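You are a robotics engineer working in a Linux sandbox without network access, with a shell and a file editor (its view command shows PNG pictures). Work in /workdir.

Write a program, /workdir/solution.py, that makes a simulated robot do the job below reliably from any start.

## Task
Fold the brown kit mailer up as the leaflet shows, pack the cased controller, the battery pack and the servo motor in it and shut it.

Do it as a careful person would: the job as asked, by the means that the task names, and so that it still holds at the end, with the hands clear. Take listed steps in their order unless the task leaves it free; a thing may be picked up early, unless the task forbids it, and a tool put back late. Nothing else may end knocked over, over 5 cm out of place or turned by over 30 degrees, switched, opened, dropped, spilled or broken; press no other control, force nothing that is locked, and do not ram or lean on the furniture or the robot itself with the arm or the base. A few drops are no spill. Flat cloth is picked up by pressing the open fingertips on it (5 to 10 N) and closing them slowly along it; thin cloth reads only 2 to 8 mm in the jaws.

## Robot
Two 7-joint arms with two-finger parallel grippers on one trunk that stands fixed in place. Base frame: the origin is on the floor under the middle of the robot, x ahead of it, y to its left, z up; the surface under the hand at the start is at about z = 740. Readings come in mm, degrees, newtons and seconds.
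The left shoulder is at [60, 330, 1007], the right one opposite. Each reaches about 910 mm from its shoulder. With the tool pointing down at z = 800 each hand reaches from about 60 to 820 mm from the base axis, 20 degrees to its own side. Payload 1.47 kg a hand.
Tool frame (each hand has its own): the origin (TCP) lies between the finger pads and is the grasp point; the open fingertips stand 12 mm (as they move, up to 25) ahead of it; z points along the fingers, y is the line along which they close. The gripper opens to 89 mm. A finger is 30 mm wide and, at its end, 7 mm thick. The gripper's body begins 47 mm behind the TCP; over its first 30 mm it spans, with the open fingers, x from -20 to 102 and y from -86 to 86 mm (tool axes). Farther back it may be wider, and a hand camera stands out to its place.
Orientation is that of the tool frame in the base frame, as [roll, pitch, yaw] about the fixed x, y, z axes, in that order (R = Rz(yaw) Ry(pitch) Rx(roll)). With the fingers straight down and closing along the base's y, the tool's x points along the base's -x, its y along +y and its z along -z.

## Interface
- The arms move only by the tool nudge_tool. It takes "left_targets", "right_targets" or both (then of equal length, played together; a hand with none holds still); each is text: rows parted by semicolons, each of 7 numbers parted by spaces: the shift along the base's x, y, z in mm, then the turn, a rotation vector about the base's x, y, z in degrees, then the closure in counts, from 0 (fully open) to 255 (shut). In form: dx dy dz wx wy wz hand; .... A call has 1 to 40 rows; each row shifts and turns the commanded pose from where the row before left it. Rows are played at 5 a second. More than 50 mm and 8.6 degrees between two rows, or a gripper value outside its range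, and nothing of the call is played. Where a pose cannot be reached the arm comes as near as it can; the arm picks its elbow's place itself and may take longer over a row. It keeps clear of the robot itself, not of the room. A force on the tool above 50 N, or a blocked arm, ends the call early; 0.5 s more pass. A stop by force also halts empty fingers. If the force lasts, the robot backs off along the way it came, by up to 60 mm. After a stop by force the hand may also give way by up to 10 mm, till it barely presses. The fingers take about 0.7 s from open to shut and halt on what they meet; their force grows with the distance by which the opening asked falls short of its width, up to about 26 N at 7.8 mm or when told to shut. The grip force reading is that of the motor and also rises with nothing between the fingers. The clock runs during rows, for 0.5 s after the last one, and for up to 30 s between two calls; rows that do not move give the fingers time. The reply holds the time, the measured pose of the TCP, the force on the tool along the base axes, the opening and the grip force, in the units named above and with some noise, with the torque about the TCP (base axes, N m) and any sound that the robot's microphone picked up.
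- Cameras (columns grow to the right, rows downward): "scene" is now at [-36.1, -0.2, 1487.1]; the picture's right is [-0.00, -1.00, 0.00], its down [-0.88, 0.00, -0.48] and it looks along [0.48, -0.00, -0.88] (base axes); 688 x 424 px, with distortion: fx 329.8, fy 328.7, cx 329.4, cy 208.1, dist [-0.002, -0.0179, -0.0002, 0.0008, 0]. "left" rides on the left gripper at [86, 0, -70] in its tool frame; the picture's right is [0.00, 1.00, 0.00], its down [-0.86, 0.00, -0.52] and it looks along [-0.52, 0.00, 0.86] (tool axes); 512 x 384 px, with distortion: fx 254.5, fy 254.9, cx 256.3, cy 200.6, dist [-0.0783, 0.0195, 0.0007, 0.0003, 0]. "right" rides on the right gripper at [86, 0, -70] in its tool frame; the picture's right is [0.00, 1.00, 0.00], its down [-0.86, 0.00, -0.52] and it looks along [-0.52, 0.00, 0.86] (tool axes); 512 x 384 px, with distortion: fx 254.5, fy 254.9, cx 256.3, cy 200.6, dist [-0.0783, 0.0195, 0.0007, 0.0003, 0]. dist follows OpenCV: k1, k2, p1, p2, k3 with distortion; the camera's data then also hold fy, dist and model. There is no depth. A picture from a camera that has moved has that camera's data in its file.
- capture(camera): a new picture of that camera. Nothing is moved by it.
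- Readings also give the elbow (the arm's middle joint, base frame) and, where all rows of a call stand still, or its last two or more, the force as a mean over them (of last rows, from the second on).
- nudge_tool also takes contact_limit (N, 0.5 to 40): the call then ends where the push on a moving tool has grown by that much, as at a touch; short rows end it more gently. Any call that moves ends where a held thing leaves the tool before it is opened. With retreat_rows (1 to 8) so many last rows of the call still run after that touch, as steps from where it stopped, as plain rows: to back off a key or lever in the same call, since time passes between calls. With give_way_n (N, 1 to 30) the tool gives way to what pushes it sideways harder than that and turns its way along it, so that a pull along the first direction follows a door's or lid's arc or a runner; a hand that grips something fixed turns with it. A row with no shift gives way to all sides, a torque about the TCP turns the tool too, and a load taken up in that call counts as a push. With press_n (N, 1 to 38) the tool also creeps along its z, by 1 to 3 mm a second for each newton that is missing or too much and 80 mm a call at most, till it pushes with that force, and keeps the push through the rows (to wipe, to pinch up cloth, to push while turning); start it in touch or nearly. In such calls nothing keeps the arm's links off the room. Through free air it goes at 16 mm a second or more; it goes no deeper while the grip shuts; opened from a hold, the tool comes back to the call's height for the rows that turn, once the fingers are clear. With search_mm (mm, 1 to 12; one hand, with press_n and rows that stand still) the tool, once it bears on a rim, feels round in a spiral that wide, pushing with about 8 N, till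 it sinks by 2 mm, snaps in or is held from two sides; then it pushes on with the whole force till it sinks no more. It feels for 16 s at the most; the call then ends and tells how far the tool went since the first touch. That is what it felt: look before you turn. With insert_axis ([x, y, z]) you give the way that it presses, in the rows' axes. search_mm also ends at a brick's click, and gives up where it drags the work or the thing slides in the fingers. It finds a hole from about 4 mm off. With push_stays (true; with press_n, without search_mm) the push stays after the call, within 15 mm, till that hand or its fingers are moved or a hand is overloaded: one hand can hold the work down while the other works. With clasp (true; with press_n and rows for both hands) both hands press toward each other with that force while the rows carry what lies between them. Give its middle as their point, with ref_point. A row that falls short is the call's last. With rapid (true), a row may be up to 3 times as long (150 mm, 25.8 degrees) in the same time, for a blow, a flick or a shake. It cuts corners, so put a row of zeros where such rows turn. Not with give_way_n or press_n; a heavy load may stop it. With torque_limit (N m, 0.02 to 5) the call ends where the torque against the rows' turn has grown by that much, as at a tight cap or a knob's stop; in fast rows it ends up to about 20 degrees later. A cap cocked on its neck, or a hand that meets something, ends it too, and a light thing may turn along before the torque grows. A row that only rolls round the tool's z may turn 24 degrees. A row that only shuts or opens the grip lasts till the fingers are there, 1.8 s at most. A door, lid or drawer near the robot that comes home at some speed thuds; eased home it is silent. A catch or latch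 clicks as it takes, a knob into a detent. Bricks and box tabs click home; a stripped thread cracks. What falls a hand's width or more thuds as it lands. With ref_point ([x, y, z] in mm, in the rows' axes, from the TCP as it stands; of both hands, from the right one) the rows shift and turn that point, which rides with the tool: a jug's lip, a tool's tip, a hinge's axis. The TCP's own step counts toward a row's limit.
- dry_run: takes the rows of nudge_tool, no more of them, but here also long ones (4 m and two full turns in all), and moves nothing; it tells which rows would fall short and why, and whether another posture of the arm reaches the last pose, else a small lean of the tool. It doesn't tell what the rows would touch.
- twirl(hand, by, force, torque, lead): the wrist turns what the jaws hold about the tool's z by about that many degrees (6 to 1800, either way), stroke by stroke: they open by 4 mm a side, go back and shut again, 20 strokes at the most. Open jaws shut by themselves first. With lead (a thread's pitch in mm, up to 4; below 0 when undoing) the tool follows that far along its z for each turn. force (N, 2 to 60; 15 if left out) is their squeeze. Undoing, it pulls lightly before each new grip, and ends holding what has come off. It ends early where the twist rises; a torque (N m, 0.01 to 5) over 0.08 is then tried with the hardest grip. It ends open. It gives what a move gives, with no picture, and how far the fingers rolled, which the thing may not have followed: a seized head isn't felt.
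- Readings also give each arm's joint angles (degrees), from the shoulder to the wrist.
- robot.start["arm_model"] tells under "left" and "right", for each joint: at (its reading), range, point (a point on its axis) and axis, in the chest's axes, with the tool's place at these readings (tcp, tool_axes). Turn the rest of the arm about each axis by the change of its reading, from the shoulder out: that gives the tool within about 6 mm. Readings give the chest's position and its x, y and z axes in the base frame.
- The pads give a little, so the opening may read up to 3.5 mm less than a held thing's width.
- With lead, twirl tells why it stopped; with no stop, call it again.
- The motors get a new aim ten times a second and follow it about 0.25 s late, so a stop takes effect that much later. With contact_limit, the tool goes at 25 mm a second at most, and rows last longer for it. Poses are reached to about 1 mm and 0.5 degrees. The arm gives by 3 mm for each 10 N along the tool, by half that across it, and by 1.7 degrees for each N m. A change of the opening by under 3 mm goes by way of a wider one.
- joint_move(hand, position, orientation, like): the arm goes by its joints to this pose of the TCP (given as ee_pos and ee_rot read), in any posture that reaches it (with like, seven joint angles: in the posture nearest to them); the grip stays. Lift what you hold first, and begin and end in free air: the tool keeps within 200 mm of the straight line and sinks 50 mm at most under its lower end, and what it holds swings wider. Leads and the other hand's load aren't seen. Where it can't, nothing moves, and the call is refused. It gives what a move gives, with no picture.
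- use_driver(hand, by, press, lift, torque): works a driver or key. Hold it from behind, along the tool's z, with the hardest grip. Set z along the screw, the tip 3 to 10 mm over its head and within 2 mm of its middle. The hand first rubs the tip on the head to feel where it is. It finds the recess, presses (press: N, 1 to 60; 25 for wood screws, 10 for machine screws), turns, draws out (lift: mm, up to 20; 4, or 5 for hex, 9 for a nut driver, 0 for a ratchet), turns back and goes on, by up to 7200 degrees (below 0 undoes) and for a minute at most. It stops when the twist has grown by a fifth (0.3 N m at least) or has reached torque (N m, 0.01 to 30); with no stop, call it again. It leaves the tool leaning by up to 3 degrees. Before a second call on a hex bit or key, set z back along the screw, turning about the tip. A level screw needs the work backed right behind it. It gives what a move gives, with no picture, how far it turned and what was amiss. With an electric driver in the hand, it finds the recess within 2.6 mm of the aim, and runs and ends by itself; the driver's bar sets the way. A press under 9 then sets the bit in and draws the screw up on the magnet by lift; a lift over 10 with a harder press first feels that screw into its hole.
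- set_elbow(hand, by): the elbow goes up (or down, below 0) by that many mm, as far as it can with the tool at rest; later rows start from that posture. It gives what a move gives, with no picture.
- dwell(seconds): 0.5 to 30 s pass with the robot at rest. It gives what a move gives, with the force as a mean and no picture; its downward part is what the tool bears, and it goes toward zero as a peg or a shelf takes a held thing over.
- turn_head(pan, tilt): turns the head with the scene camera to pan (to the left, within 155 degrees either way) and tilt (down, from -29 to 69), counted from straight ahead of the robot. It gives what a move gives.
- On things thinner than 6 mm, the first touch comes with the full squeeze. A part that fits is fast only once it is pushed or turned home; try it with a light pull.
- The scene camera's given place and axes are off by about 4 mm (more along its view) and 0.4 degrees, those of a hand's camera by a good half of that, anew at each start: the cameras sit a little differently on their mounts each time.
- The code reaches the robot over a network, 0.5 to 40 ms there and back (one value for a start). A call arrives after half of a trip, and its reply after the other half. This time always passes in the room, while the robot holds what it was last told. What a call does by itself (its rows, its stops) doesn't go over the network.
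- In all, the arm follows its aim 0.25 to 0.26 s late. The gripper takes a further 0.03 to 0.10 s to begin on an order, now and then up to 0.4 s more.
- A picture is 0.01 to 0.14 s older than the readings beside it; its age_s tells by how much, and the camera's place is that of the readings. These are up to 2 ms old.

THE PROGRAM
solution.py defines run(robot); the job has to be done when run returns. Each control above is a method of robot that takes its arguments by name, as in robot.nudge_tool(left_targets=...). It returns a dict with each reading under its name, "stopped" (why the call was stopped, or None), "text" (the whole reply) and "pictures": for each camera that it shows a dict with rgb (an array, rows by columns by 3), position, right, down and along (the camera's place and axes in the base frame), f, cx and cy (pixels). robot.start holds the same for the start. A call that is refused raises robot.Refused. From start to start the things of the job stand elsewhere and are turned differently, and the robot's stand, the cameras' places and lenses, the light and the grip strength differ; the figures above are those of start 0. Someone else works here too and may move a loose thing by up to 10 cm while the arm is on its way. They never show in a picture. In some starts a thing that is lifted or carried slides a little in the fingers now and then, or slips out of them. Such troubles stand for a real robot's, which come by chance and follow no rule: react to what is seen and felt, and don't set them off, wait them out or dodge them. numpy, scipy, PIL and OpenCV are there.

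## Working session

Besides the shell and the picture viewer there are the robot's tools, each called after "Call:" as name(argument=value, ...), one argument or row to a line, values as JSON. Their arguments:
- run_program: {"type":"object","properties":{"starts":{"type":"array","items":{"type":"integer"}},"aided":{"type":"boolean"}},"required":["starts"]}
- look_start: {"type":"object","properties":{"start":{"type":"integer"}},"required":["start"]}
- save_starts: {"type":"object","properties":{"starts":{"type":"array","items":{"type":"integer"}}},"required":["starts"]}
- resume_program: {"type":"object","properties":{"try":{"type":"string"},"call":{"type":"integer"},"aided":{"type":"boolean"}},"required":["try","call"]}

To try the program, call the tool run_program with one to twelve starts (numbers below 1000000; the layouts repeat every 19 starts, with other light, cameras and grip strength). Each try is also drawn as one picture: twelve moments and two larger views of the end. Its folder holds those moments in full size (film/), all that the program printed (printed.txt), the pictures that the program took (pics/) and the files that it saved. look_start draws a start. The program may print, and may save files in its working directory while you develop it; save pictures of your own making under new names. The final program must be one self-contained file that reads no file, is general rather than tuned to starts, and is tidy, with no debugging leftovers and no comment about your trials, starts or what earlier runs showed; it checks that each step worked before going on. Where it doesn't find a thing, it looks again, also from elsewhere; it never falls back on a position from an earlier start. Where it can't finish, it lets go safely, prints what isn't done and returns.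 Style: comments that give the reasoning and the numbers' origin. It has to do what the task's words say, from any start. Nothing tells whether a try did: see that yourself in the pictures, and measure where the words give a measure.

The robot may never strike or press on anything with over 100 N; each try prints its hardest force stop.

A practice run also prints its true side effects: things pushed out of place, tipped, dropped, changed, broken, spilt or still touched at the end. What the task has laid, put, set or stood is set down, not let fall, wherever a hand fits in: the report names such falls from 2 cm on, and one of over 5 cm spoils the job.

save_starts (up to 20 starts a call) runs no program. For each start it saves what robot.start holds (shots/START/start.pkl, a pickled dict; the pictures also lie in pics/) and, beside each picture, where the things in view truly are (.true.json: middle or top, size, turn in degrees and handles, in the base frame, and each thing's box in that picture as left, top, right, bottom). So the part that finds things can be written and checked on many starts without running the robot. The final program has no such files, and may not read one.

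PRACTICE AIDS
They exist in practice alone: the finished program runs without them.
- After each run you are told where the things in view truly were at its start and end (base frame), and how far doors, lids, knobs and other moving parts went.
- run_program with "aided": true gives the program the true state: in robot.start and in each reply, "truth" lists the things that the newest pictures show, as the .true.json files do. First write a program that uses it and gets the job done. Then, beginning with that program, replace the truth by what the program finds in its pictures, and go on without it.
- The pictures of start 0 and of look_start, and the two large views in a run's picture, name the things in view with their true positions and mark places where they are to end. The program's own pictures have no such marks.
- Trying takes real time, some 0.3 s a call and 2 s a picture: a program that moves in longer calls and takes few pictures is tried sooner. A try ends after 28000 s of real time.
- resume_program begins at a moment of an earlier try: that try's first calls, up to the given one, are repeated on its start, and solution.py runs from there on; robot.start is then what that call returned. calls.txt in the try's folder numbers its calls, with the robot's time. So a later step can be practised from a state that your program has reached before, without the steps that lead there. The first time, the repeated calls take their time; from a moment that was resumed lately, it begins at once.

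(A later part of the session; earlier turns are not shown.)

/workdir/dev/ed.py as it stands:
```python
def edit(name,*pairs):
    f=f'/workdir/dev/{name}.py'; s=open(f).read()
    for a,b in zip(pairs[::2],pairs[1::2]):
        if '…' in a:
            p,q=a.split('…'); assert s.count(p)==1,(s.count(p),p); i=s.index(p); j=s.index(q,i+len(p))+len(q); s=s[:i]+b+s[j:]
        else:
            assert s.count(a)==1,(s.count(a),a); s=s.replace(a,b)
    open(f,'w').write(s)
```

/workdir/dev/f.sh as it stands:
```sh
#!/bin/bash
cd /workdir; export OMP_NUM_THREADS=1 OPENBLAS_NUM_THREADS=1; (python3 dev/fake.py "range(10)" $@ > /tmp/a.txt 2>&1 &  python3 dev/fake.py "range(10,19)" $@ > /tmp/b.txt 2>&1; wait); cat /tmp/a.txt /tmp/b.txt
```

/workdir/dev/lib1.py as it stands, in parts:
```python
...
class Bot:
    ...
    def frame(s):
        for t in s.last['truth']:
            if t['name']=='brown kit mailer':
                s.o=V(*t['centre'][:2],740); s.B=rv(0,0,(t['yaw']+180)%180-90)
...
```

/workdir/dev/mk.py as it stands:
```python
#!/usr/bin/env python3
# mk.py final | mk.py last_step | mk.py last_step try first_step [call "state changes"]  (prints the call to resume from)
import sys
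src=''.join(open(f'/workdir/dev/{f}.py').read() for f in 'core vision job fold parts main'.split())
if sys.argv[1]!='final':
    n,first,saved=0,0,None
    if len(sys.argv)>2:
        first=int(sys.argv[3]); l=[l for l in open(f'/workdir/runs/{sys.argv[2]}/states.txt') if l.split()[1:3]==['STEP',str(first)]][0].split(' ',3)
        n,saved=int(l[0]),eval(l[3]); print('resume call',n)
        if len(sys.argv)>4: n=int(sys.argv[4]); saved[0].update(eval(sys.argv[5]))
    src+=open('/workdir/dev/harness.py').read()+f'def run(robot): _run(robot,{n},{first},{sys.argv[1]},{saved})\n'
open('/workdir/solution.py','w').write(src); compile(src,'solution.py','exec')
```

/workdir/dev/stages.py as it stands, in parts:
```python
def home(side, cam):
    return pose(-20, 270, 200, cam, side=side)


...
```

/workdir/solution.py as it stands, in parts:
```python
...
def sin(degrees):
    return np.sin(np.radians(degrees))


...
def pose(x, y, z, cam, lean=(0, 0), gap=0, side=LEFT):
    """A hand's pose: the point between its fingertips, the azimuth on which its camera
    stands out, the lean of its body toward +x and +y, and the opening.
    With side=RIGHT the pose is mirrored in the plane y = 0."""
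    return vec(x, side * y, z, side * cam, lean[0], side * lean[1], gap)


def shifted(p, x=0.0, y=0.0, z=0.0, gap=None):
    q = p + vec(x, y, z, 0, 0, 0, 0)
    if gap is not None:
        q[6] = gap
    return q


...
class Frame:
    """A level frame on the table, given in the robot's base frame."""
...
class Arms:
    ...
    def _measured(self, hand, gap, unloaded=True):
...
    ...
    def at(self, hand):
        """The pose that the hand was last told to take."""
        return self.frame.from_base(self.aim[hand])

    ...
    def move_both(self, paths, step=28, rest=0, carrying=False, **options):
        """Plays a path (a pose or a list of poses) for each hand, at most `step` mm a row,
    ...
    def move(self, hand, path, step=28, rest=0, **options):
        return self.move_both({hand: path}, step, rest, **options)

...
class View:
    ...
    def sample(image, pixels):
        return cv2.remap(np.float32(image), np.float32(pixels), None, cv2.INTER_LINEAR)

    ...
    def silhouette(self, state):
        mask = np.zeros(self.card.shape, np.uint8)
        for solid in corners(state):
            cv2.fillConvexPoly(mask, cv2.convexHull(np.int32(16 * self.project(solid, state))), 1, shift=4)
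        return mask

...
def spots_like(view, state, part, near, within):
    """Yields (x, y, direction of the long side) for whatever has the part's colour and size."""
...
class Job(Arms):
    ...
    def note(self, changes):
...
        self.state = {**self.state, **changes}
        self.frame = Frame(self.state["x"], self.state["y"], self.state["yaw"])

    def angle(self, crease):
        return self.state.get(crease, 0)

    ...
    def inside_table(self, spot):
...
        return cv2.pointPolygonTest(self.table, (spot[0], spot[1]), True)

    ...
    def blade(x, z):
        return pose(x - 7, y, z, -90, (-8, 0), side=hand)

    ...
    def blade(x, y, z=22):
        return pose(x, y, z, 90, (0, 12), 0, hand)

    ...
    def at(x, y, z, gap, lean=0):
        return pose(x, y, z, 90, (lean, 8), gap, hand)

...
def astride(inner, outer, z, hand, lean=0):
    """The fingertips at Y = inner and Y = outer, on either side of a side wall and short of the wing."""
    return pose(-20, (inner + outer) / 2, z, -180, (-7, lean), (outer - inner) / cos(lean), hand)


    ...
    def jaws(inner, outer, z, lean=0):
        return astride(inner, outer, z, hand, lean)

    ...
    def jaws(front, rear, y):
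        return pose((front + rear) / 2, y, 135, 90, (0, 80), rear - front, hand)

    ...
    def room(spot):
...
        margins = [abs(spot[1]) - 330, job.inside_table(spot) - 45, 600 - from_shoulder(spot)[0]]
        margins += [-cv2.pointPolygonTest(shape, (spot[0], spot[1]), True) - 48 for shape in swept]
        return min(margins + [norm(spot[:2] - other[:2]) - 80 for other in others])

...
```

```bash
cd /workdir/dev; python3 - <<'E'
from ed import edit
edit('core',
'import re\n','''"""Folds the kit mailer as its leaflet shows, packs the three parts in it and shuts it.

A jointed model of the blank is fitted to the pictures; it tells where the mailer is and how far each
crease is folded. One hand holds the card while the other folds it, along paths given in the mailer's
own frame. Each step checks its result by sight, touch or sound, and is done again if that is wrong.
Lengths are in mm, angles in degrees and forces in N.
"""
import re
''',
'''LEFT, RIGHT = 1, -1…PARTS = CONTROLLER, BATTERY, SERVO
''','''LEFT, RIGHT = 1, -1  # the sign of y on each hand's side
NAME = {LEFT: "left", RIGHT: "right"}
# From the robot's description: x and y of the shoulders, and the height of the table.
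SHOULDER, TABLE = {LEFT: (60, 330), RIGHT: (60, -330)}, 740
# Measured on the mailer: the card's thickness, half the base's depth and width, and the walls' height.
CARD, HALF_X, HALF_Y, WALL = 2.9, 56.5, 103.3, 65

# Measured on the parts: the area that shows in colour from above, the label's length and the size.
Part = namedtuple("Part", "name colour coloured_area label length width height")
CONTROLLER = Part("cased controller", "blue", 72 * 46, 53, 72, 46, 18)
BATTERY = Part("battery pack", "green", 56 * 52, 41, 56, 52, 17)
SERVO = Part("servo motor", "yellow", 32 * 15, 32, 54, 43, 20)
PARTS = CONTROLLER, BATTERY, SERVO


# ---------------------------------------------------------------- poses and motion
''',
'''def attitude(p):
''','''def attitude(p):
    """The tool's axes in a pose."""
''',
'''    def _measured(self, hand, gap, unloaded=True):
''','''    def _measured(self, hand, gap, unloaded=True):
        """The pose in the last reading; if `unloaded`, as it would be with no force on the hand."""
''',
'''into the poses of single rows."""
''','''into the poses of single rows,
        which turn by 7.5 of the 8.6 degrees allowed."""
''',
'''        then `rest` still rows. Returns whether a contact_limit ended it."""''',
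'''        then `rest` still rows, in calls of 40 rows. Returns whether a contact_limit ended it."""''')
edit('vision',
'''        good &= (abs(offset) * size < reach + size) & (self.sample(self.silhouette(state), lines[:, [52, 55]]).sum(1, keepdims=True) < 0.3)
''','''        # An edge counts only where no other panel is expected 2 to 3.5 pixels beyond it.
        beyond = self.sample(self.silhouette(state), lines[:, np.isin(steps, (2, 3.5))]).sum(1, keepdims=True)
        good &= (abs(offset) * size < reach + size) & (beyond < 0.3)
''',
'''        soft = reach / 4
''','''        soft = reach / 4  # larger misses are taken for false finds and hardly count
''',
'''    size = int(6 / mm) | 1
''','''    size = int(6 / mm) | 1  # print up to 6 mm wide does not split a patch
''',
'''part.coloured_area < 1.9:
''','''part.coloured_area < 1.9:  # partly hidden, or with its sides
''')
edit('job',
'''        return sorted((spot for spot in…near[:2]))
''','''        finds = [spot for spot in spots_like(view, self.state, part, near, within) if self.inside_table(spot) > 0]
        return sorted(finds, key=lambda spot: norm(spot[:2] - near[:2]))
''',
'''    def note(self, changes):
''','''    def note(self, changes):
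        """Records what is known of the mailer, and takes its frame for the next moves."""
''',
'''    def inside_table(self, spot):
''','''    def inside_table(self, spot):
        """How far a spot lies inside the table's outline."""
''',
'''# What a fit may adjust, with the spread expected of each (mm or degrees).
''','''# What a fit may adjust, with the spread expected of each; that of the cameras' mounts is the robot's own figure.
''')
edit('fold',
'''    job.move(hand, [astride(92, 145, 59, hand, 49), astride(62, 122, 58, hand, 43), astride(52, 108, 62, hand, 35)], step=6)
''','''    job.move(hand, [astride(92, 145, 59, hand, 49), astride(62, 122, 58, hand, 43), astride(52, 108, 62, hand, 35)],
             step=6)
''',
'''    job.move(hand, [jaws(85, 115, 12)] * 4 + [jaws(85, 115, 85), jaws(100, 100, 82), jaws(100, 100, 73)], step=15, rest=2)
''','''    # A push on top of the wall then sends them home.
    job.move(hand, [jaws(85, 115, 12)] * 4 + [jaws(85, 115, 85), jaws(100, 100, 82), jaws(100, 100, 73)],
             step=15, rest=2)
''',
'''    job.move_both({-hand: [shifted(stop, 20), shifted(stop, 20, -hand * 150, 60)], hand: pose(-54, 150, 150, 90, side=hand)})
''','''    job.move_both({-hand: [shifted(stop, 20), shifted(stop, 20, -hand * 150, 60)],
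                   hand: pose(-54, 150, 150, 90, side=hand)})
''',
'''    job.move(hand, [jaws((-74, 76)''','''    # With the flap inside, the rear finger presses the lid home.
    job.move(hand, [jaws((-74, 76)''',
'''def check_pinch(job, hand, what):
''','''def check_pinch(job, hand, what):
    """The opening must read about one thickness of card."""
''',
'''    job.move(hand, [blade(-74, 96)''','''    # Pushed backward and down from there, the edge folds the wall while the base sinks to the table.
    job.move(hand, [blade(-74, 96)''',
'''    if job.angle(inner) > 90:
        return
''','''    if job.angle(inner) > 90:  # it is locked already
        return
''',
'''        if inward * (job.at(hand) - path[-1])[0] > 15''','''        # A finger that has lost the edge runs on past the arc and feels nothing push back.
        if inward * (job.at(hand) - path[-1])[0] > 15''')
edit('parts',
'''    # Others work here too, so it is looked at again from above and once more between the open fingers.
    height, clear = 70, 4.5 + 15 * abs(sin(lean)) + 5 * (part is SERVO)
''','''    # The fingertips' lower corners stay 4.5 mm off the table; the servo, which is set down between
    # the others, is held higher.
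    clear = 4.5 + 15 * abs(sin(lean)) + 5 * (part is SERVO)
    # Others work here too, so the part is looked at from 70 mm up and once more between the open fingers.
    height = 70
''',
'''    def room(spot):
''','''    def room(spot):
        """The least margin: the hands need 330 mm on either side, a part reaches 45 mm from its
        middle, and the open fingers need 80 mm between two parts."""
''',
'''    job.move(hand, shifted(grip, z=28), step=14, carrying=True)
    job.frame = Frame(*place''','''    # It is lifted just over the other parts, so that it has not far to fall if it slips.
    job.move(hand, shifted(grip, z=28), step=14, carrying=True)
    job.frame = Frame(*place''',
'''def clear_the_way(job):
''','''def clear_the_way(job):
    """Frees the blank's way to the work place. A second round finds what was moved during the first."""
''',
'''def carry_in(job, part):
''','''def carry_in(job, part):
    """Takes a part from the table to its slot. The open hand needs 240 mm from the mailer's middle."""
''',
'''    job.move(hand, turning + over + [shifted(down, *(85 * up)), shifted(down, *(22 * up))], step=34, rest=1, carrying=True)
''','''    job.move(hand, turning + over + [shifted(down, *(85 * up)), shifted(down, *(22 * up))],
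             step=34, rest=1, carrying=True)
''',
'''        if abs(way).max() > 11:
''','''        if abs(way).max() > 11:  # then it would be in the way of a wing or the flap
''',
'''or been pushed aside is slid there."""''','''or been pushed aside is slid
    there, and looked at again in a second round."""''')
E
cd ..; dev/mk.py final; awk 'length>120{print FILENAME": "FNR": "length}' solution.py; wc solution.py; dev/f.sh 1 99 | cut -c1-110 | head -5; grep -n -i -E "trial|truth|debug|open\(" solution.py
```

```text
 1127  7965 58643 solution.py
0 clear 30 wr6-plug raise_lid:138 | J7 170 shut_lid:325 | J6 16 fold_front_wall:107  g[404 343]>[399 400]
1 clear 30 plug-wr6 raise_lid:138 | J7 170 shut_lid:325 | J6 17 fold_front_wall:107  g[544 235]>[539 360] y[40
2 clear 30 plug-wr6 raise_lid:138 | J7 170 shut_lid:325 | J6 18 carry_in:138  b[ 663 -156]>[ 619 -359]
3 clear 30 plug-wr6 raise_lid:138 | J7 170 shut_lid:325 | J6 11 fold_front_wall:107  g[405 164]>[400 360] y[30
4 clear 30 plug-wr6 raise_lid:138 | J7 170 shut_lid:325 | J6 13 fold_front_wall:107  b[ 609 -283]>[ 600 -360] 
361:        trial = {**state, **dict(zip(names, values))}
362:        points, parts = np.vstack(corners(trial)), []
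364:            pixels = view.project(points, trial)
```

```bash
cd /workdir; dev/mk.py final; tail -12 solution.py; md5sum solution.py; ls runs | tail -2
```

```text
            free_hands(job)
    return failure


def run(robot):
    job = Job(robot)
    for number, (_, *step) in enumerate(STEPS):
        failure = attempt(job, *step)
        if failure:
            print(f"Stopped: {failure}. Not done: {', '.join(what for what, *_ in STEPS[number:])}.")
            return
    print("The mailer is folded, packed and shut.")
01ed9c59a591e7d932d9f52e42e5bcf7  solution.py
063_start22
064_start22
```

Call:
run_program(
  starts=[123,124,125,126,127,128,129,130,131,132,133,134],
)

```text
start 123: the program ran to its end; ended at 758 s after 318 calls; force stops 1, the hardest at 50 N; side effects: none; picture: runs/065_start123/film.png
truly, at the start (base frame, mm): brown kit mailer middle [327.0, -52.0, 741.0], turned -98.0 degrees; cased controller middle [381.0, -355.0, 749.0], turned -111.0 degrees; brown kit mailer inside top [331.0, -53.0, 743.0], turned -98.0 degrees; battery pack middle [459.0, 218.0, 748.0], turned -111.0 degrees; servo motor middle [489.0, 339.0, 750.0], turned 135.0 degrees; brown kit mailer right back ear middle [396.0, -188.0, 741.0], turned to 0.0 degrees (shut 90.0, open 0.0); brown kit mailer left inner wall middle [356.0, 153.0, 741.0], turned to 0.0 degrees (shut 90.0, open 0.0); brown kit mailer right lid wing middle [485.0, -192.0, 741.0], turned to 0.0 degrees (shut 90.0, open 0.0); brown kit mailer left wall top middle [351.0, 118.0, 741.0], turned to 0.0 degrees (shut 90.0, open 0.0); brown kit mailer left back ear middle [431.0, 59.0, 741.0], turned to 0.0 degrees (shut 90.0, open 0.0); brown kit mailer right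 outer wall middle [308.0, -187.0, 741.0], turned to -0.0 degrees (shut 90.0, open 0.0); brown kit mailer right wall top middle [303.0, -222.0, 741.0], turned to 0.0 degrees (shut 90.0, open 0.0); brown kit mailer left outer wall middle [346.0, 82.0, 741.0], turned to -0.0 degrees (shut 90.0, open 0.0); brown kit mailer right inner wall middle [298.0, -257.0, 741.0], turned to 0.0 degrees (shut 90.0, open 0.0); brown kit mailer back wall middle [415.0, -65.0, 741.0], turned to -0.0 degrees (shut 90.0, open 0.0); brown kit mailer left lid wing middle [518.0, 38.0, 741.0], turned to 0.0 degrees (shut 90.0, open 0.0)
truly, at the end (base frame, mm): brown kit mailer right wall top middle [419.0, -102.0, 807.0], turned to 82.5 degrees (shut 90.0, open 0.0); brown kit mailer left wall top middle [423.0, 98.0, 807.0], turned to 81.7 degrees (shut 90.0, open 0.0); brown kit mailer right outer wall middle [419.0, -105.0, 774.0], turned to 89.6 degrees (shut 90.0, open 0.0); brown kit mailer right lid wing middle [420.0, -94.0, 780.0], turned to 89.1 degrees (shut 90.0, open 0.0); brown kit mailer left outer wall middle [423.0, 102.0, 774.0], turned to 89.6 degrees (shut 90.0, open 0.0); brown kit mailer left lid wing middle [424.0, 90.0, 780.0], turned to 89.1 degrees (shut 90.0, open 0.0); brown kit mailer right inner wall middle [419.0, -98.0, 775.0], turned to 96.8 degrees (shut 90.0, open 0.0); brown kit mailer left inner wall middle [423.0, 95.0, 776.0], turned to 97.6 degrees (shut 90.0, open 0.0); brown kit mailer lid middle [421.0, -2.0, 804.0], turned to 91.2 degrees (shut 90.0, open 0.0); brown kit mailer back wall middle [477.0, -3.0, 774.0], turned to 91.2 degrees (shut 90.0, open 0.0); brown kit mailer front wall middle [364.0, -1.0, 774.0], turned to 89.1 degrees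 (shut 90.0, open 0.0); leaflet middle [765.0, -121.0, 873.0], turned -100.0 degrees
truly, parts that move: brown kit mailer right back ear turns from 90 (shut) to 0 (open) degrees: 0 at the start, -1.3 to 142.9 on the way, 89.5 at the end; brown kit mailer left inner wall turns from 90 (shut) to 0 (open) degrees: 0 at the start, 0 to 108.8 on the way, 97.6 at the end; brown kit mailer right lid wing turns from 90 (shut) to 0 (open) degrees: 0 at the start, 0 to 157.3 on the way, 89.1 at the end; brown kit mailer left wall top turns from 90 (shut) to 0 (open) degrees: 0 at the start, -0.4 to 98.9 on the way, 81.7 at the end; brown kit mailer left back ear turns from 90 (shut) to 0 (open) degrees: 0 at the start, -9.2 to 142.2 on the way, 89.5 at the end; brown kit mailer right outer wall turns from 90 (shut) to 0 (open) degrees: -0 at the start, -0 to 90.4 on the way, 89.6 at the end; brown kit mailer right wall top turns from 90 (shut) to 0 (open) degrees: 0 at the start, 0 to 94.7 on the way, 82.5 at the end; brown kit mailer left outer wall turns from 90 (shut) to 0 (open) degrees: -0 at the start, -0 to 90.3 on the way, 89.6 at the end
The mailer is folded, packed and shut.

start 124: the program ran to its end; ended at 750 s after 321 calls; force stops 0; side effects: none; picture: runs/065_start124/film.png
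truly, at the start (base frame, mm): brown kit mailer middle [358.0, 37.0, 741.0], turned -61.0 degrees; cased controller middle [415.0, -284.0, 749.0], turned -52.0 degrees; brown kit mailer inside top [362.0, 39.0, 743.0], turned -61.0 degrees; battery pack middle [422.0, 346.0, 748.0], turned -71.0 degrees; servo motor middle [318.0, 326.0, 750.0], turned 54.0 degrees; brown kit mailer right outer wall middle [424.0, -82.0, 741.0], turned to -0.0 degrees (shut 90.0, open 0.0); brown kit mailer right front ear middle [342.0, -115.0, 741.0], turned to -0.0 degrees (shut 90.0, open 0.0); brown kit mailer right wall top middle [441.0, -113.0, 741.0], turned to 0.0 degrees (shut 90.0, open 0.0); brown kit mailer right back ear middle [495.0, -30.0, 741.0], turned to 0.0 degrees (shut 90.0, open 0.0); brown kit mailer front wall middle [281.0, -6.0, 741.0], turned to 0.0 degrees (shut 90.0, open 0.0); brown kit mailer left lid wing middle [457.0, 224.0, 741.0], turned to 0.0 degrees (shut 90.0, open 0.0); brown kit mailer right inner wall middle [458.0, -144.0, 741.0], turned to 0.0 degrees (shut 90.0, open 0.0); brown kit mailer back wall middle [437.0, 80.0, 741.0], turned to -0.0 degrees (shut 90.0, open 0.0); brown kit mailer left back ear middle [375.0, 189.0, 741.0], turned to 0.0 degrees (shut 90.0, open 0.0); brown kit mailer left inner wall middle [259.0, 219.0, 741.0], turned to 0.0 degrees (shut 90.0, open 0.0); brown kit mailer left wall top middle [276.0, 188.0, 741.0], turned to 0.0 degrees (shut 90.0, open 0.0)
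truly, at the end (base frame, mm): brown kit mailer left wall top middle [424.0, 102.0, 807.0], turned to 80.8 degrees (shut 90.0, open 0.0); brown kit mailer right wall top middle [423.0, -99.0, 807.0], turned to 80.7 degrees (shut 90.0, open 0.0); brown kit mailer left outer wall middle [424.0, 105.0, 774.0], turned to 89.6 degrees (shut 90.0, open 0.0); brown kit mailer left lid wing middle [425.0, 94.0, 780.0], turned to 89.1 degrees (shut 90.0, open 0.0); brown kit mailer right outer wall middle [423.0, -102.0, 774.0], turned to 89.6 degrees (shut 90.0, open 0.0); brown kit mailer left inner wall middle [424.0, 98.0, 776.0], turned to 98.5 degrees (shut 90.0, open 0.0); brown kit mailer right inner wall middle [423.0, -95.0, 776.0], turned to 98.6 degrees (shut 90.0, open 0.0); brown kit mailer lid middle [424.0, 2.0, 804.0], turned to 91.2 degrees (shut 90.0, open 0.0); brown kit mailer back wall middle [480.0, 1.0, 774.0], turned to 91.2 degrees (shut 90.0, open 0.0); brown kit mailer front wall middle [367.0, 2.0, 774.0], turned to 89.2 degrees (shut 90.0, open 0.0); leaflet middle [795.0, 59.0, 873.0], turned -88.0 degrees
truly, parts that move: brown kit mailer right outer wall turns from 90 (shut) to 0 (open) degrees: -0 at the start, -0 to 90.4 on the way, 89.6 at the end; brown kit mailer right front ear turns from 90 (shut) to 0 (open) degrees: -0 at the start, -22.1 to 148.8 on the way, 89.5 at the end; brown kit mailer right wall top turns from 90 (shut) to 0 (open) degrees: 0 at the start, -0.3 to 93.1 on the way, 80.7 at the end; brown kit mailer right back ear turns from 90 (shut) to 0 (open) degrees: 0 at the start, -9.1 to 143.4 on the way, 89.5 at the end; brown kit mailer front wall turns from 90 (shut) to 0 (open) degrees: 0 at the start, -0.6 to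 146.4 on the way, 89.2 at the end; brown kit mailer left lid wing turns from 90 (shut) to 0 (open) degrees: 0 at the start, 0 to 158.4 on the way, 89.1 at the end; brown kit mailer right inner wall turns from 90 (shut) to 0 (open) degrees: 0 at the start, 0 to 109.7 on the way, 98.6 at the end; brown kit mailer back wall turns from 90 (shut) to 0 (open) degrees: -0 at the start, -0 to 140.5 on the way, 91.2 at the end
The mailer is folded, packed and shut.

start 125: the program ran to its end; ended at 780 s after 337 calls; force stops 0; side effects: none; picture: runs/065_start125/film.png
truly, at the start (base frame, mm): brown kit mailer middle [482.0, -14.0, 741.0], turned -133.0 degrees; cased controller middle [489.0, -306.0, 749.0], turned -115.0 degrees; brown kit mailer inside top [485.0, -17.0, 743.0], turned -133.0 degrees; battery pack middle [672.0, 344.0, 748.0], turned 48.0 degrees; servo motor middle [369.0, 240.0, 750.0], turned -122.0 degrees; brown kit mailer right lid wing middle [532.0, -219.0, 741.0], turned to 0.0 degrees (shut 90.0, open 0.0); brown kit mailer right back ear middle [461.0, -165.0, 741.0], turned to 0.0 degrees (shut 90.0, open 0.0); brown kit mailer lid middle [611.0, -134.0, 741.0], turned to -0.0 degrees (shut 90.0, open 0.0); brown kit mailer back wall middle [547.0, -75.0, 741.0], turned to -0.0 degrees (shut 90.0, open 0.0); brown kit mailer right outer wall middle [389.0, -113.0, 741.0], turned to -0.0 degrees (shut 90.0, open 0.0); brown kit mailer right wall top middle [365.0, -140.0, 741.0], turned to 0.0 degrees (shut 90.0, open 0.0); brown kit mailer tuck flap middle [672.0, -191.0, 741.0], turned to -0.0 degrees (shut 90.0, open 0.0); brown kit mailer right inner wall middle [341.0, -166.0, 741.0], turned to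 0.0 degrees (shut 90.0, open 0.0); brown kit mailer left lid wing middle [690.0, -49.0, 741.0], turned to 0.0 degrees (shut 90.0, open 0.0); brown kit mailer right front ear middle [332.0, -46.0, 741.0], turned to -0.0 degrees (shut 90.0, open 0.0); brown kit mailer left back ear middle [631.0, 18.0, 741.0], turned to 0.0 degrees (shut 90.0, open 0.0)
truly, at the end (base frame, mm): brown kit mailer right wall top middle [425.0, -99.0, 807.0], turned to 81.1 degrees (shut 90.0, open 0.0); brown kit mailer left wall top middle [426.0, 101.0, 807.0], turned to 82.6 degrees (shut 90.0, open 0.0); brown kit mailer right outer wall middle [425.0, -103.0, 774.0], turned to 89.6 degrees (shut 90.0, open 0.0); brown kit mailer left outer wall middle [426.0, 104.0, 774.0], turned to 89.6 degrees (shut 90.0, open 0.0); brown kit mailer right lid wing middle [426.0, -91.0, 780.0], turned to 90.7 degrees (shut 90.0, open 0.0); brown kit mailer left lid wing middle [428.0, 93.0, 780.0], turned to 89.1 degrees (shut 90.0, open 0.0); brown kit mailer right inner wall middle [425.0, -96.0, 776.0], turned to 98.2 degrees (shut 90.0, open 0.0); brown kit mailer left inner wall middle [426.0, 97.0, 775.0], turned to 96.7 degrees (shut 90.0, open 0.0); brown kit mailer lid middle [426.0, 1.0, 804.0], turned to 91.2 degrees (shut 90.0, open 0.0); brown kit mailer back wall middle [482.0, 0.0, 774.0], turned to 91.2 degrees (shut 90.0, open 0.0); brown kit mailer front wall middle [369.0, 1.0, 774.0], turned to 89.2 degrees (shut 90.0, open 0.0)
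truly, parts that move: brown kit mailer right lid wing turns from 90 (shut) to 0 (open) degrees: 0 at the start, 0 to 161 on the way, 90.7 at the end; brown kit mailer right back ear turns from 90 (shut) to 0 (open) degrees: 0 at the start, -1.2 to 145.3 on the way, 89.5 at the end; brown kit mailer lid turns from 90 (shut) to 0 (open) degrees: -0 at the start, -1.9 to 91.2 on the way, 91.2 at the end; brown kit mailer back wall turns from 90 (shut) to 0 (open) degrees: -0 at the start, -0 to 139.8 on the way, 91.2 at the end; brown kit mailer right outer wall turns from 90 (shut) to 0 (open) degrees: -0 at the start, -0 to 90.4 on the way, 89.6 at the end; brown kit mailer right wall top turns from 90 (shut) to 0 (open) degrees: 0 at the start, 0 to 97.5 on the way, 81.1 at the end; brown kit mailer tuck flap turns from 90 (shut) to 0 (open) degrees: -0 at the start, -1.3 to 115.1 on the way, 88.4 at the end; brown kit mailer right inner wall turns from 90 (shut) to 0 (open) degrees: 0 at the start, 0 to 110.9 on the way, 98.2 at the end
The mailer is folded, packed and shut.

start 126: the program ran to its end; ended at 756 s after 324 calls; force stops 0; side effects: none; picture: runs/065_start126/film.png
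truly, at the start (base frame, mm): brown kit mailer middle [418.0, -117.0, 741.0], turned -79.0 degrees; cased controller middle [360.0, -392.0, 749.0], turned 35.0 degrees; brown kit mailer inside top [422.0, -116.0, 743.0], turned -79.0 degrees; battery pack middle [457.0, 275.0, 748.0], turned -53.0 degrees; servo motor middle [543.0, 129.0, 750.0], turned 158.0 degrees; brown kit mailer right outer wall middle [444.0, -250.0, 741.0], turned to -0.0 degrees (shut 90.0, open 0.0); brown kit mailer right front ear middle [356.0, -256.0, 741.0], turned to -0.0 degrees (shut 90.0, open 0.0); brown kit mailer right wall top middle [451.0, -285.0, 741.0], turned to 0.0 degrees (shut 90.0, open 0.0); brown kit mailer front wall middle [331.0, -134.0, 741.0], turned to 0.0 degrees (shut 90.0, open 0.0); brown kit mailer right back ear middle [528.0, -223.0, 741.0], turned to 0.0 degrees (shut 90.0, open 0.0); brown kit mailer back wall middle [505.0, -100.0, 741.0], turned to -0.0 degrees (shut 90.0, open 0.0); brown kit mailer right inner wall middle [458.0, -320.0, 741.0], turned to 0.0 degrees (shut 90.0, open 0.0); brown kit mailer left inner wall middle [378.0, 86.0, 741.0], turned to 0.0 degrees (shut 90.0, open 0.0); brown kit mailer left wall top middle [385.0, 52.0, 741.0], turned to 0.0 degrees (shut 90.0, open 0.0); brown kit mailer left outer wall middle [392.0, 17.0, 741.0], turned to -0.0 degrees (shut 90.0, open 0.0); brown kit mailer left back ear middle [480.0, 23.0, 741.0], turned to 0.0 degrees (shut 90.0, open 0.0)
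truly, at the end (base frame, mm): brown kit mailer right wall top middle [422.0, -102.0, 807.0], turned to 81.6 degrees (shut 90.0, open 0.0); brown kit mailer left wall top middle [422.0, 99.0, 807.0], turned to 81.9 degrees (shut 90.0, open 0.0); brown kit mailer right outer wall middle [422.0, -105.0, 774.0], turned to 89.6 degrees (shut 90.0, open 0.0); brown kit mailer right lid wing middle [423.0, -94.0, 780.0], turned to 89.1 degrees (shut 90.0, open 0.0); brown kit mailer left outer wall middle [422.0, 102.0, 774.0], turned to 89.6 degrees (shut 90.0, open 0.0); brown kit mailer left lid wing middle [424.0, 91.0, 780.0], turned to 89.1 degrees (shut 90.0, open 0.0); brown kit mailer right inner wall middle [422.0, -98.0, 776.0], turned to 97.7 degrees (shut 90.0, open 0.0); brown kit mailer left inner wall middle [422.0, 95.0, 775.0], turned to 97.4 degrees (shut 90.0, open 0.0); brown kit mailer lid middle [423.0, -1.0, 804.0], turned to 91.2 degrees (shut 90.0, open 0.0); brown kit mailer back wall middle [478.0, -1.0, 774.0], turned to 91.2 degrees (shut 90.0, open 0.0); brown kit mailer front wall middle [365.0, -1.0, 774.0], turned to 89.2 degrees (shut 90.0, open 0.0); leaflet middle [825.0, 10.0, 873.0], turned -94.0 degrees
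truly, parts that move: brown kit mailer right outer wall turns from 90 (shut) to 0 (open) degrees: -0 at the start, -0 to 90.4 on the way, 89.6 at the end; brown kit mailer right front ear turns from 90 (shut) to 0 (open) degrees: -0 at the start, -22.2 to 148.8 on the way, 89.5 at the end; brown kit mailer right wall top turns from 90 (shut) to 0 (open) degrees: 0 at the start, -0.3 to 93.9 on the way, 81.6 at the end; brown kit mailer front wall turns from 90 (shut) to 0 (open) degrees: 0 at the start, -0.5 to 146.3 on the way, 89.2 at the end; brown kit mailer right back ear turns from 90 (shut) to 0 (open) degrees: 0 at the start, -8.9 to 141.8 on the way, 89.5 at the end; brown kit mailer back wall turns from 90 (shut) to 0 (open) degrees: -0 at the start, -0 to 140.4 on the way, 91.2 at the end; brown kit mailer right inner wall turns from 90 (shut) to 0 (open) degrees: 0 at the start, 0 to 110 on the way, 97.7 at the end; brown kit mailer left inner wall turns from 90 (shut) to 0 (open) degrees: 0 at the start, 0 to 109.5 on the way, 97.4 at the end
The mailer is folded, packed and shut.

start 127: the program ran to its end; ended at 766 s after 324 calls; force stops 0; side effects: none; picture: runs/065_start127/film.png
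truly, at the start (base frame, mm): brown kit mailer middle [431.0, 148.0, 741.0], turned -114.0 degrees; cased controller middle [354.0, -233.0, 749.0], turned -44.0 degrees; brown kit mailer inside top [435.0, 146.0, 743.0], turned -114.0 degrees; battery pack middle [567.0, 425.0, 748.0], turned -60.0 degrees; servo motor middle [406.0, 395.0, 750.0], turned 119.0 degrees; brown kit mailer right lid wing middle [544.0, -31.0, 741.0], turned to 0.0 degrees (shut 90.0, open 0.0); brown kit mailer right back ear middle [459.0, -2.0, 741.0], turned to 0.0 degrees (shut 90.0, open 0.0); brown kit mailer lid middle [592.0, 75.0, 741.0], turned to -0.0 degrees (shut 90.0, open 0.0); brown kit mailer back wall middle [512.0, 111.0, 741.0], turned to -0.0 degrees (shut 90.0, open 0.0); brown kit mailer right outer wall middle [375.0, 24.0, 741.0], turned to -0.0 degrees (shut 90.0, open 0.0); brown kit mailer tuck flap middle [668.0, 41.0, 741.0], turned to -0.0 degrees (shut 90.0, open 0.0); brown kit mailer right wall top middle [360.0, -8.0, 741.0], turned to 0.0 degrees (shut 90.0, open 0.0); brown kit mailer right inner wall middle [345.0, -41.0, 741.0], turned to 0.0 degrees (shut 90.0, open 0.0); brown kit mailer left lid wing middle [640.0, 181.0, 741.0], turned to 0.0 degrees (shut 90.0, open 0.0); brown kit mailer left back ear middle [562.0, 226.0, 741.0], turned to 0.0 degrees (shut 90.0, open 0.0); brown kit mailer right front ear middle [299.0, 70.0, 741.0], turned to -0.0 degrees (shut 90.0, open 0.0)
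truly, at the end (base frame, mm): brown kit mailer left wall top middle [428.0, 100.0, 807.0], turned to 82.5 degrees (shut 90.0, open 0.0); brown kit mailer right wall top middle [425.0, -100.0, 807.0], turned to 80.8 degrees (shut 90.0, open 0.0); brown kit mailer left outer wall middle [428.0, 104.0, 774.0], turned to 89.6 degrees (shut 90.0, open 0.0); brown kit mailer left lid wing middle [429.0, 92.0, 780.0], turned to 89.1 degrees (shut 90.0, open 0.0); brown kit mailer right outer wall middle [424.0, -103.0, 774.0], turned to 89.6 degrees (shut 90.0, open 0.0); brown kit mailer left inner wall middle [427.0, 96.0, 775.0], turned to 96.8 degrees (shut 90.0, open 0.0); brown kit mailer right inner wall middle [425.0, -96.0, 776.0], turned to 98.5 degrees (shut 90.0, open 0.0); brown kit mailer lid middle [426.0, 0.0, 804.0], turned to 91.2 degrees (shut 90.0, open 0.0); brown kit mailer back wall middle [482.0, -1.0, 774.0], turned to 91.2 degrees (shut 90.0, open 0.0); brown kit mailer front wall middle [369.0, 1.0, 774.0], turned to 89.2 degrees (shut 90.0, open 0.0); leaflet middle [819.0, 68.0, 873.0], turned -95.0 degrees
truly, parts that move: brown kit mailer right lid wing turns from 90 (shut) to 0 (open) degrees: 0 at the start, -0.1 to 159.1 on the way, 89.7 at the end; brown kit mailer right back ear turns from 90 (shut) to 0 (open) degrees: 0 at the start, -1.4 to 138.8 on the way, 89.5 at the end; brown kit mailer lid turns from 90 (shut) to 0 (open) degrees: -0 at the start, -2 to 91.2 on the way, 91.2 at the end; brown kit mailer back wall turns from 90 (shut) to 0 (open) degrees: -0 at the start, -0 to 140.6 on the way, 91.2 at the end; brown kit mailer right outer wall turns from 90 (shut) to 0 (open) degrees: -0 at the start, -0 to 90.4 on the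 way, 89.6 at the end; brown kit mailer tuck flap turns from 90 (shut) to 0 (open) degrees: -0 at the start, -1.7 to 115.9 on the way, 88.4 at the end; brown kit mailer right wall top turns from 90 (shut) to 0 (open) degrees: 0 at the start, 0 to 93.3 on the way, 80.8 at the end; brown kit mailer right inner wall turns from 90 (shut) to 0 (open) degrees: 0 at the start, 0 to 111.2 on the way, 98.5 at the end
The mailer is folded, packed and shut.

start 128: the program ran to its end; ended at 758 s after 325 calls; force stops 0; side effects: none; picture: runs/065_start128/film.png
truly, at the start (base frame, mm): brown kit mailer middle [554.0, -21.0, 741.0], turned -99.0 degrees; cased controller middle [591.0, -350.0, 749.0], turned -3.0 degrees; brown kit mailer inside top [558.0, -22.0, 743.0], turned -99.0 degrees; battery pack middle [684.0, 242.0, 748.0], turned 61.0 degrees; servo motor middle [494.0, 297.0, 750.0], turned -145.0 degrees; brown kit mailer right wall top middle [526.0, -191.0, 741.0], turned to 0.0 degrees (shut 90.0, open 0.0); brown kit mailer right outer wall middle [532.0, -155.0, 741.0], turned to -0.0 degrees (shut 90.0, open 0.0); brown kit mailer right inner wall middle [521.0, -225.0, 741.0], turned to 0.0 degrees (shut 90.0, open 0.0); brown kit mailer right back ear middle [620.0, -159.0, 741.0], turned to 0.0 degrees (shut 90.0, open 0.0); brown kit mailer right front ear middle [447.0, -130.0, 741.0], turned to -0.0 degrees (shut 90.0, open 0.0); brown kit mailer right lid wing middle [710.0, -164.0, 741.0], turned to 0.0 degrees (shut 90.0, open 0.0); brown kit mailer back wall middle [642.0, -35.0, 741.0], turned to -0.0 degrees (shut 90.0, open 0.0); brown kit mailer front wall middle [467.0, -7.0, 741.0], turned to 0.0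 degrees (shut 90.0, open 0.0); brown kit mailer left front ear middle [488.0, 117.0, 741.0], turned to -0.0 degrees (shut 90.0, open 0.0); brown kit mailer lid middle [728.0, -50.0, 741.0], turned to -0.0 degrees (shut 90.0, open 0.0); brown kit mailer left wall top middle [582.0, 149.0, 741.0], turned to 0.0 degrees (shut 90.0, open 0.0)
truly, at the end (base frame, mm): brown kit mailer left wall top middle [435.0, 100.0, 807.0], turned to 82.2 degrees (shut 90.0, open 0.0); brown kit mailer right wall top middle [433.0, -100.0, 807.0], turned to 80.8 degrees (shut 90.0, open 0.0); brown kit mailer left outer wall middle [435.0, 103.0, 774.0], turned to 89.6 degrees (shut 90.0, open 0.0); brown kit mailer left lid wing middle [436.0, 92.0, 780.0], turned to 89.1 degrees (shut 90.0, open 0.0); brown kit mailer right outer wall middle [433.0, -104.0, 774.0], turned to 89.6 degrees (shut 90.0, open 0.0); brown kit mailer right lid wing middle [434.0, -92.0, 780.0], turned to 90.1 degrees (shut 90.0, open 0.0); brown kit mailer left inner wall middle [435.0, 96.0, 775.0], turned to 97.1 degrees (shut 90.0, open 0.0); brown kit mailer right inner wall middle [433.0, -97.0, 776.0], turned to 98.5 degrees (shut 90.0, open 0.0); brown kit mailer lid middle [435.0, 0.0, 804.0], turned to 91.2 degrees (shut 90.0, open 0.0); brown kit mailer back wall middle [490.0, -1.0, 774.0], turned to 91.2 degrees (shut 90.0, open 0.0); brown kit mailer front wall middle [377.0, 0.0, 774.0], turned to 89.2 degrees (shut 90.0, open 0.0)
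truly, parts that move: brown kit mailer right wall top turns from 90 (shut) to 0 (open) degrees: 0 at the start, 0 to 97.7 on the way, 80.8 at the end; brown kit mailer right outer wall turns from 90 (shut) to 0 (open) degrees: -0 at the start, -0 to 90.4 on the way, 89.6 at the end; brown kit mailer right inner wall turns from 90 (shut) to 0 (open) degrees: 0 at the start, 0 to 109.8 on the way, 98.5 at the end; brown kit mailer right back ear turns from 90 (shut) to 0 (open) degrees: 0 at the start, -1.1 to 141 on the way, 89.5 at the end; brown kit mailer right front ear turns from 90 (shut) to 0 (open) degrees: -0 at the start, -24.6 to 150.2 on the way, 89.5 at the end; brown kit mailer right lid wing turns from 90 (shut) to 0 (open) degrees: 0 at the start, -1 to 159.4 on the way, 90.1 at the end; brown kit mailer back wall turns from 90 (shut) to 0 (open) degrees: -0 at the start, -0 to 140.1 on the way, 91.2 at the end; brown kit mailer front wall turns from 90 (shut) to 0 (open) degrees: 0 at the start, -0.6 to 147.2 on the way, 89.2 at the end
The mailer is folded, packed and shut.

start 129: the program ran to its end; ended at 764 s after 321 calls; force stops 0; side effects: none; picture: runs/065_start129/film.png
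truly, at the start (base frame, mm): brown kit mailer middle [368.0, -137.0, 741.0], turned -51.0 degrees; cased controller middle [388.0, -467.0, 749.0], turned -106.0 degrees; brown kit mailer inside top [371.0, -134.0, 743.0], turned -51.0 degrees; battery pack middle [537.0, 191.0, 748.0], turned 120.0 degrees; servo motor middle [393.0, 175.0, 750.0], turned -39.0 degrees; brown kit mailer left lid wing middle [431.0, 64.0, 741.0], turned to 0.0 degrees (shut 90.0, open 0.0); brown kit mailer lid middle [504.0, -26.0, 741.0], turned to -0.0 degrees (shut 90.0, open 0.0); brown kit mailer left back ear middle [357.0, 15.0, 741.0], turned to 0.0 degrees (shut 90.0, open 0.0); brown kit mailer tuck flap middle [569.0, 27.0, 741.0], turned to -0.0 degrees (shut 90.0, open 0.0); brown kit mailer back wall middle [437.0, -81.0, 741.0], turned to -0.0 degrees (shut 90.0, open 0.0); brown kit mailer right front ear middle [379.0, -289.0, 741.0], turned to -0.0 degrees (shut 90.0, open 0.0); brown kit mailer right wall top middle [476.0, -270.0, 741.0], turned to 0.0 degrees (shut 90.0, open 0.0); brown kit mailer right inner wall middle [498.0, -298.0, 741.0], turned to 0.0 degrees (shut 90.0, open 0.0); brown kit mailer right outer wall middle [454.0, -242.0, 741.0], turned to -0.0 degrees (shut 90.0, open 0.0); brown kit mailer left outer wall middle [282.0, -32.0, 741.0], turned to -0.0 degrees (shut 90.0, open 0.0); brown kit mailer right lid wing middle [578.0, -115.0, 741.0], turned to 0.0 degrees (shut 90.0, open 0.0)
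truly, at the end (base frame, mm): brown kit mailer left wall top middle [423.0, 100.0, 807.0], turned to 83.7 degrees (shut 90.0, open 0.0); brown kit mailer right wall top middle [420.0, -100.0, 807.0], turned to 82.0 degrees (shut 90.0, open 0.0); brown kit mailer left outer wall middle [423.0, 104.0, 774.0], turned to 89.6 degrees (shut 90.0, open 0.0); brown kit mailer left lid wing middle [424.0, 92.0, 780.0], turned to 89.1 degrees (shut 90.0, open 0.0); brown kit mailer right outer wall middle [420.0, -103.0, 774.0], turned to 89.6 degrees (shut 90.0, open 0.0); brown kit mailer right lid wing middle [421.0, -92.0, 780.0], turned to 89.2 degrees (shut 90.0, open 0.0); brown kit mailer left inner wall middle [423.0, 96.0, 775.0], turned to 95.6 degrees (shut 90.0, open 0.0); brown kit mailer right inner wall middle [420.0, -96.0, 775.0], turned to 97.3 degrees (shut 90.0, open 0.0); brown kit mailer lid middle [421.0, 0.0, 804.0], turned to 91.1 degrees (shut 90.0, open 0.0); brown kit mailer back wall middle [477.0, -1.0, 774.0], turned to 91.2 degrees (shut 90.0, open 0.0); brown kit mailer front wall middle [364.0, 1.0, 774.0], turned to 89.1 degrees (shut 90.0, open 0.0); leaflet middle [772.0, -202.0, 873.0], turned -91.0 degrees
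truly, parts that move: brown kit mailer left lid wing turns from 90 (shut) to 0 (open) degrees: 0 at the start, 0 to 160.9 on the way, 89.1 at the end; brown kit mailer lid turns from 90 (shut) to 0 (open) degrees: -0 at the start, -1.8 to 91.1 on the way, 91.1 at the end; brown kit mailer left back ear turns from 90 (shut) to 0 (open) degrees: 0 at the start, -1.1 to 142.7 on the way, 89.5 at the end; brown kit mailer tuck flap turns from 90 (shut) to 0 (open) degrees: -0 at the start, -1.7 to 113.2 on the way, 88.5 at the end; brown kit mailer back wall turns from 90 (shut) to 0 (open) degrees: -0 at the start, -0 to 141.5 on the way, 91.2 at the end; brown kit mailer right front ear turns from 90 (shut) to 0 (open) degrees: -0 at the start, -24 to 150.5 on the way, 89.5 at the end; brown kit mailer right wall top turns from 90 (shut) to 0 (open) degrees: 0 at the start, -0.3 to 98.5 on the way, 82 at the end; brown kit mailer right inner wall turns from 90 (shut) to 0 (open) degrees: 0 at the start, 0 to 110.4 on the way, 97.3 at the end
The mailer is folded, packed and shut.

start 130: the program ran to its end; ended at 778 s after 338 calls; force stops 0; side effects: none; picture: runs/065_start130/film.png
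truly, at the start (base frame, mm): brown kit mailer middle [516.0, -49.0, 741.0], turned -126.0 degrees; cased controller middle [474.0, -307.0, 749.0], turned 171.0 degrees; brown kit mailer inside top [519.0, -51.0, 743.0], turned -126.0 degrees; battery pack middle [588.0, 271.0, 748.0], turned 63.0 degrees; servo motor middle [736.0, 134.0, 750.0], turned 50.0 degrees; brown kit mailer right inner wall middle [395.0, -217.0, 741.0], turned to 0.0 degrees (shut 90.0, open 0.0); brown kit mailer right wall top middle [416.0, -188.0, 741.0], turned to 0.0 degrees (shut 90.0, open 0.0); brown kit mailer right outer wall middle [437.0, -159.0, 741.0], turned to -0.0 degrees (shut 90.0, open 0.0); brown kit mailer right back ear middle [514.0, -202.0, 741.0], turned to 0.0 degrees (shut 90.0, open 0.0); brown kit mailer right front ear middle [372.0, -99.0, 741.0], turned to -0.0 degrees (shut 90.0, open 0.0); brown kit mailer left front ear middle [518.0, 104.0, 741.0], turned to -0.0 degrees (shut 90.0, open 0.0); brown kit mailer right lid wing middle [592.0, -246.0, 741.0], turned to 0.0 degrees (shut 90.0, open 0.0); brown kit mailer front wall middle [444.0, 3.0, 741.0], turned to 0.0 degrees (shut 90.0, open 0.0); brown kit mailer back wall middle [589.0, -101.0, 741.0], turned to -0.0 degrees (shut 90.0, open 0.0); brown kit mailer left outer wall middle [596.0, 61.0, 741.0], turned to -0.0 degrees (shut 90.0, open 0.0); brown kit mailer left wall top middle [617.0, 90.0, 741.0], turned to 0.0 degrees (shut 90.0, open 0.0)
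truly, at the end (base frame, mm): brown kit mailer right wall top middle [422.0, -102.0, 807.0], turned to 81.7 degrees (shut 90.0, open 0.0); brown kit mailer left wall top middle [428.0, 98.0, 807.0], turned to 83.6 degrees (shut 90.0, open 0.0); brown kit mailer right lid wing middle [424.0, -94.0, 780.0], turned to 89.1 degrees (shut 90.0, open 0.0); brown kit mailer right outer wall middle [422.0, -105.0, 774.0], turned to 89.6 degrees (shut 90.0, open 0.0); brown kit mailer left outer wall middle [428.0, 102.0, 774.0], turned to 89.6 degrees (shut 90.0, open 0.0); brown kit mailer left lid wing middle [429.0, 90.0, 780.0], turned to 89.1 degrees (shut 90.0, open 0.0); brown kit mailer right inner wall middle [422.0, -98.0, 776.0], turned to 97.6 degrees (shut 90.0, open 0.0); brown kit mailer left inner wall middle [428.0, 94.0, 775.0], turned to 95.7 degrees (shut 90.0, open 0.0); brown kit mailer lid middle [425.0, -2.0, 804.0], turned to 91.2 degrees (shut 90.0, open 0.0); brown kit mailer back wall middle [481.0, -3.0, 774.0], turned to 91.2 degrees (shut 90.0, open 0.0); brown kit mailer front wall middle [368.0, 0.0, 774.0], turned to 89.1 degrees (shut 90.0, open 0.0)
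truly, parts that move: brown kit mailer right inner wall turns from 90 (shut) to 0 (open) degrees: 0 at the start, 0 to 111 on the way, 97.6 at the end; brown kit mailer right wall top turns from 90 (shut) to 0 (open) degrees: 0 at the start, 0 to 93.9 on the way, 81.7 at the end; brown kit mailer right outer wall turns from 90 (shut) to 0 (open) degrees: -0 at the start, -0 to 90.4 on the way, 89.6 at the end; brown kit mailer right back ear turns from 90 (shut) to 0 (open) degrees: 0 at the start, -1.3 to 140.8 on the way, 89.5 at the end; brown kit mailer right front ear turns from 90 (shut) to 0 (open) degrees: -0 at the start, -24.7 to 147.5 on the way, 89.5 at the end; brown kit mailer left front ear turns from 90 (shut) to 0 (open) degrees: -0 at the start, -24.7 to 149.9 on the way, 89.5 at the end; brown kit mailer right lid wing turns from 90 (shut) to 0 (open) degrees: 0 at the start, -0.1 to 157.7 on the way, 89.1 at the end; brown kit mailer front wall turns from 90 (shut) to 0 (open) degrees: 0 at the start, -0.8 to 147.3 on the way, 89.1 at the end
The mailer is folded, packed and shut.

start 131: the program ran to its end; ended at 786 s after 343 calls; force stops 0; side effects: none; picture: runs/065_start131/film.png
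truly, at the start (base frame, mm): brown kit mailer middle [372.0, 33.0, 741.0], turned -100.0 degrees; cased controller middle [495.0, -227.0, 749.0], turned -53.0 degrees; brown kit mailer inside top [376.0, 32.0, 743.0], turned -100.0 degrees; battery pack middle [534.0, 271.0, 748.0], turned 158.0 degrees; servo motor middle [388.0, 348.0, 750.0], turned -162.0 degrees; brown kit mailer right lid wing middle [527.0, -111.0, 741.0], turned to 0.0 degrees (shut 90.0, open 0.0); brown kit mailer right back ear middle [438.0, -105.0, 741.0], turned to 0.0 degrees (shut 90.0, open 0.0); brown kit mailer lid middle [546.0, 4.0, 741.0], turned to -0.0 degrees (shut 90.0, open 0.0); brown kit mailer back wall middle [460.0, 18.0, 741.0], turned to -0.0 degrees (shut 90.0, open 0.0); brown kit mailer tuck flap middle [629.0, -10.0, 741.0], turned to -0.0 degrees (shut 90.0, open 0.0); brown kit mailer right outer wall middle [350.0, -101.0, 741.0], turned to -0.0 degrees (shut 90.0, open 0.0); brown kit mailer right wall top middle [344.0, -136.0, 741.0], turned to 0.0 degrees (shut 90.0, open 0.0); brown kit mailer right inner wall middle [338.0, -171.0, 741.0], turned to 0.0 degrees (shut 90.0, open 0.0); leaflet middle [772.0, 18.0, 873.0], turned -93.0 degrees; brown kit mailer left inner wall middle [406.0, 237.0, 741.0], turned to 0.0 degrees (shut 90.0, open 0.0); brown kit mailer left wall top middle [401.0, 203.0, 741.0], turned to 0.0 degrees (shut 90.0, open 0.0)
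truly, at the end (base frame, mm): brown kit mailer right wall top middle [429.0, -100.0, 807.0], turned to 82.7 degrees (shut 90.0, open 0.0); brown kit mailer left wall top middle [426.0, 100.0, 807.0], turned to 80.6 degrees (shut 90.0, open 0.0); brown kit mailer right outer wall middle [429.0, -104.0, 774.0], turned to 89.6 degrees (shut 90.0, open 0.0); brown kit mailer right lid wing middle [430.0, -92.0, 780.0], turned to 89.6 degrees (shut 90.0, open 0.0); brown kit mailer left outer wall middle [426.0, 103.0, 774.0], turned to 89.6 degrees (shut 90.0, open 0.0); brown kit mailer right inner wall middle [429.0, -96.0, 775.0], turned to 96.7 degrees (shut 90.0, open 0.0); brown kit mailer left inner wall middle [426.0, 96.0, 776.0], turned to 98.6 degrees (shut 90.0, open 0.0); brown kit mailer lid middle [428.0, 0.0, 804.0], turned to 91.2 degrees (shut 90.0, open 0.0); brown kit mailer back wall middle [483.0, 1.0, 774.0], turned to 91.2 degrees (shut 90.0, open 0.0); brown kit mailer front wall middle [370.0, -1.0, 774.0], turned to 89.1 degrees (shut 90.0, open 0.0); leaflet middle [772.0, 18.0, 873.0], turned -93.0 degrees
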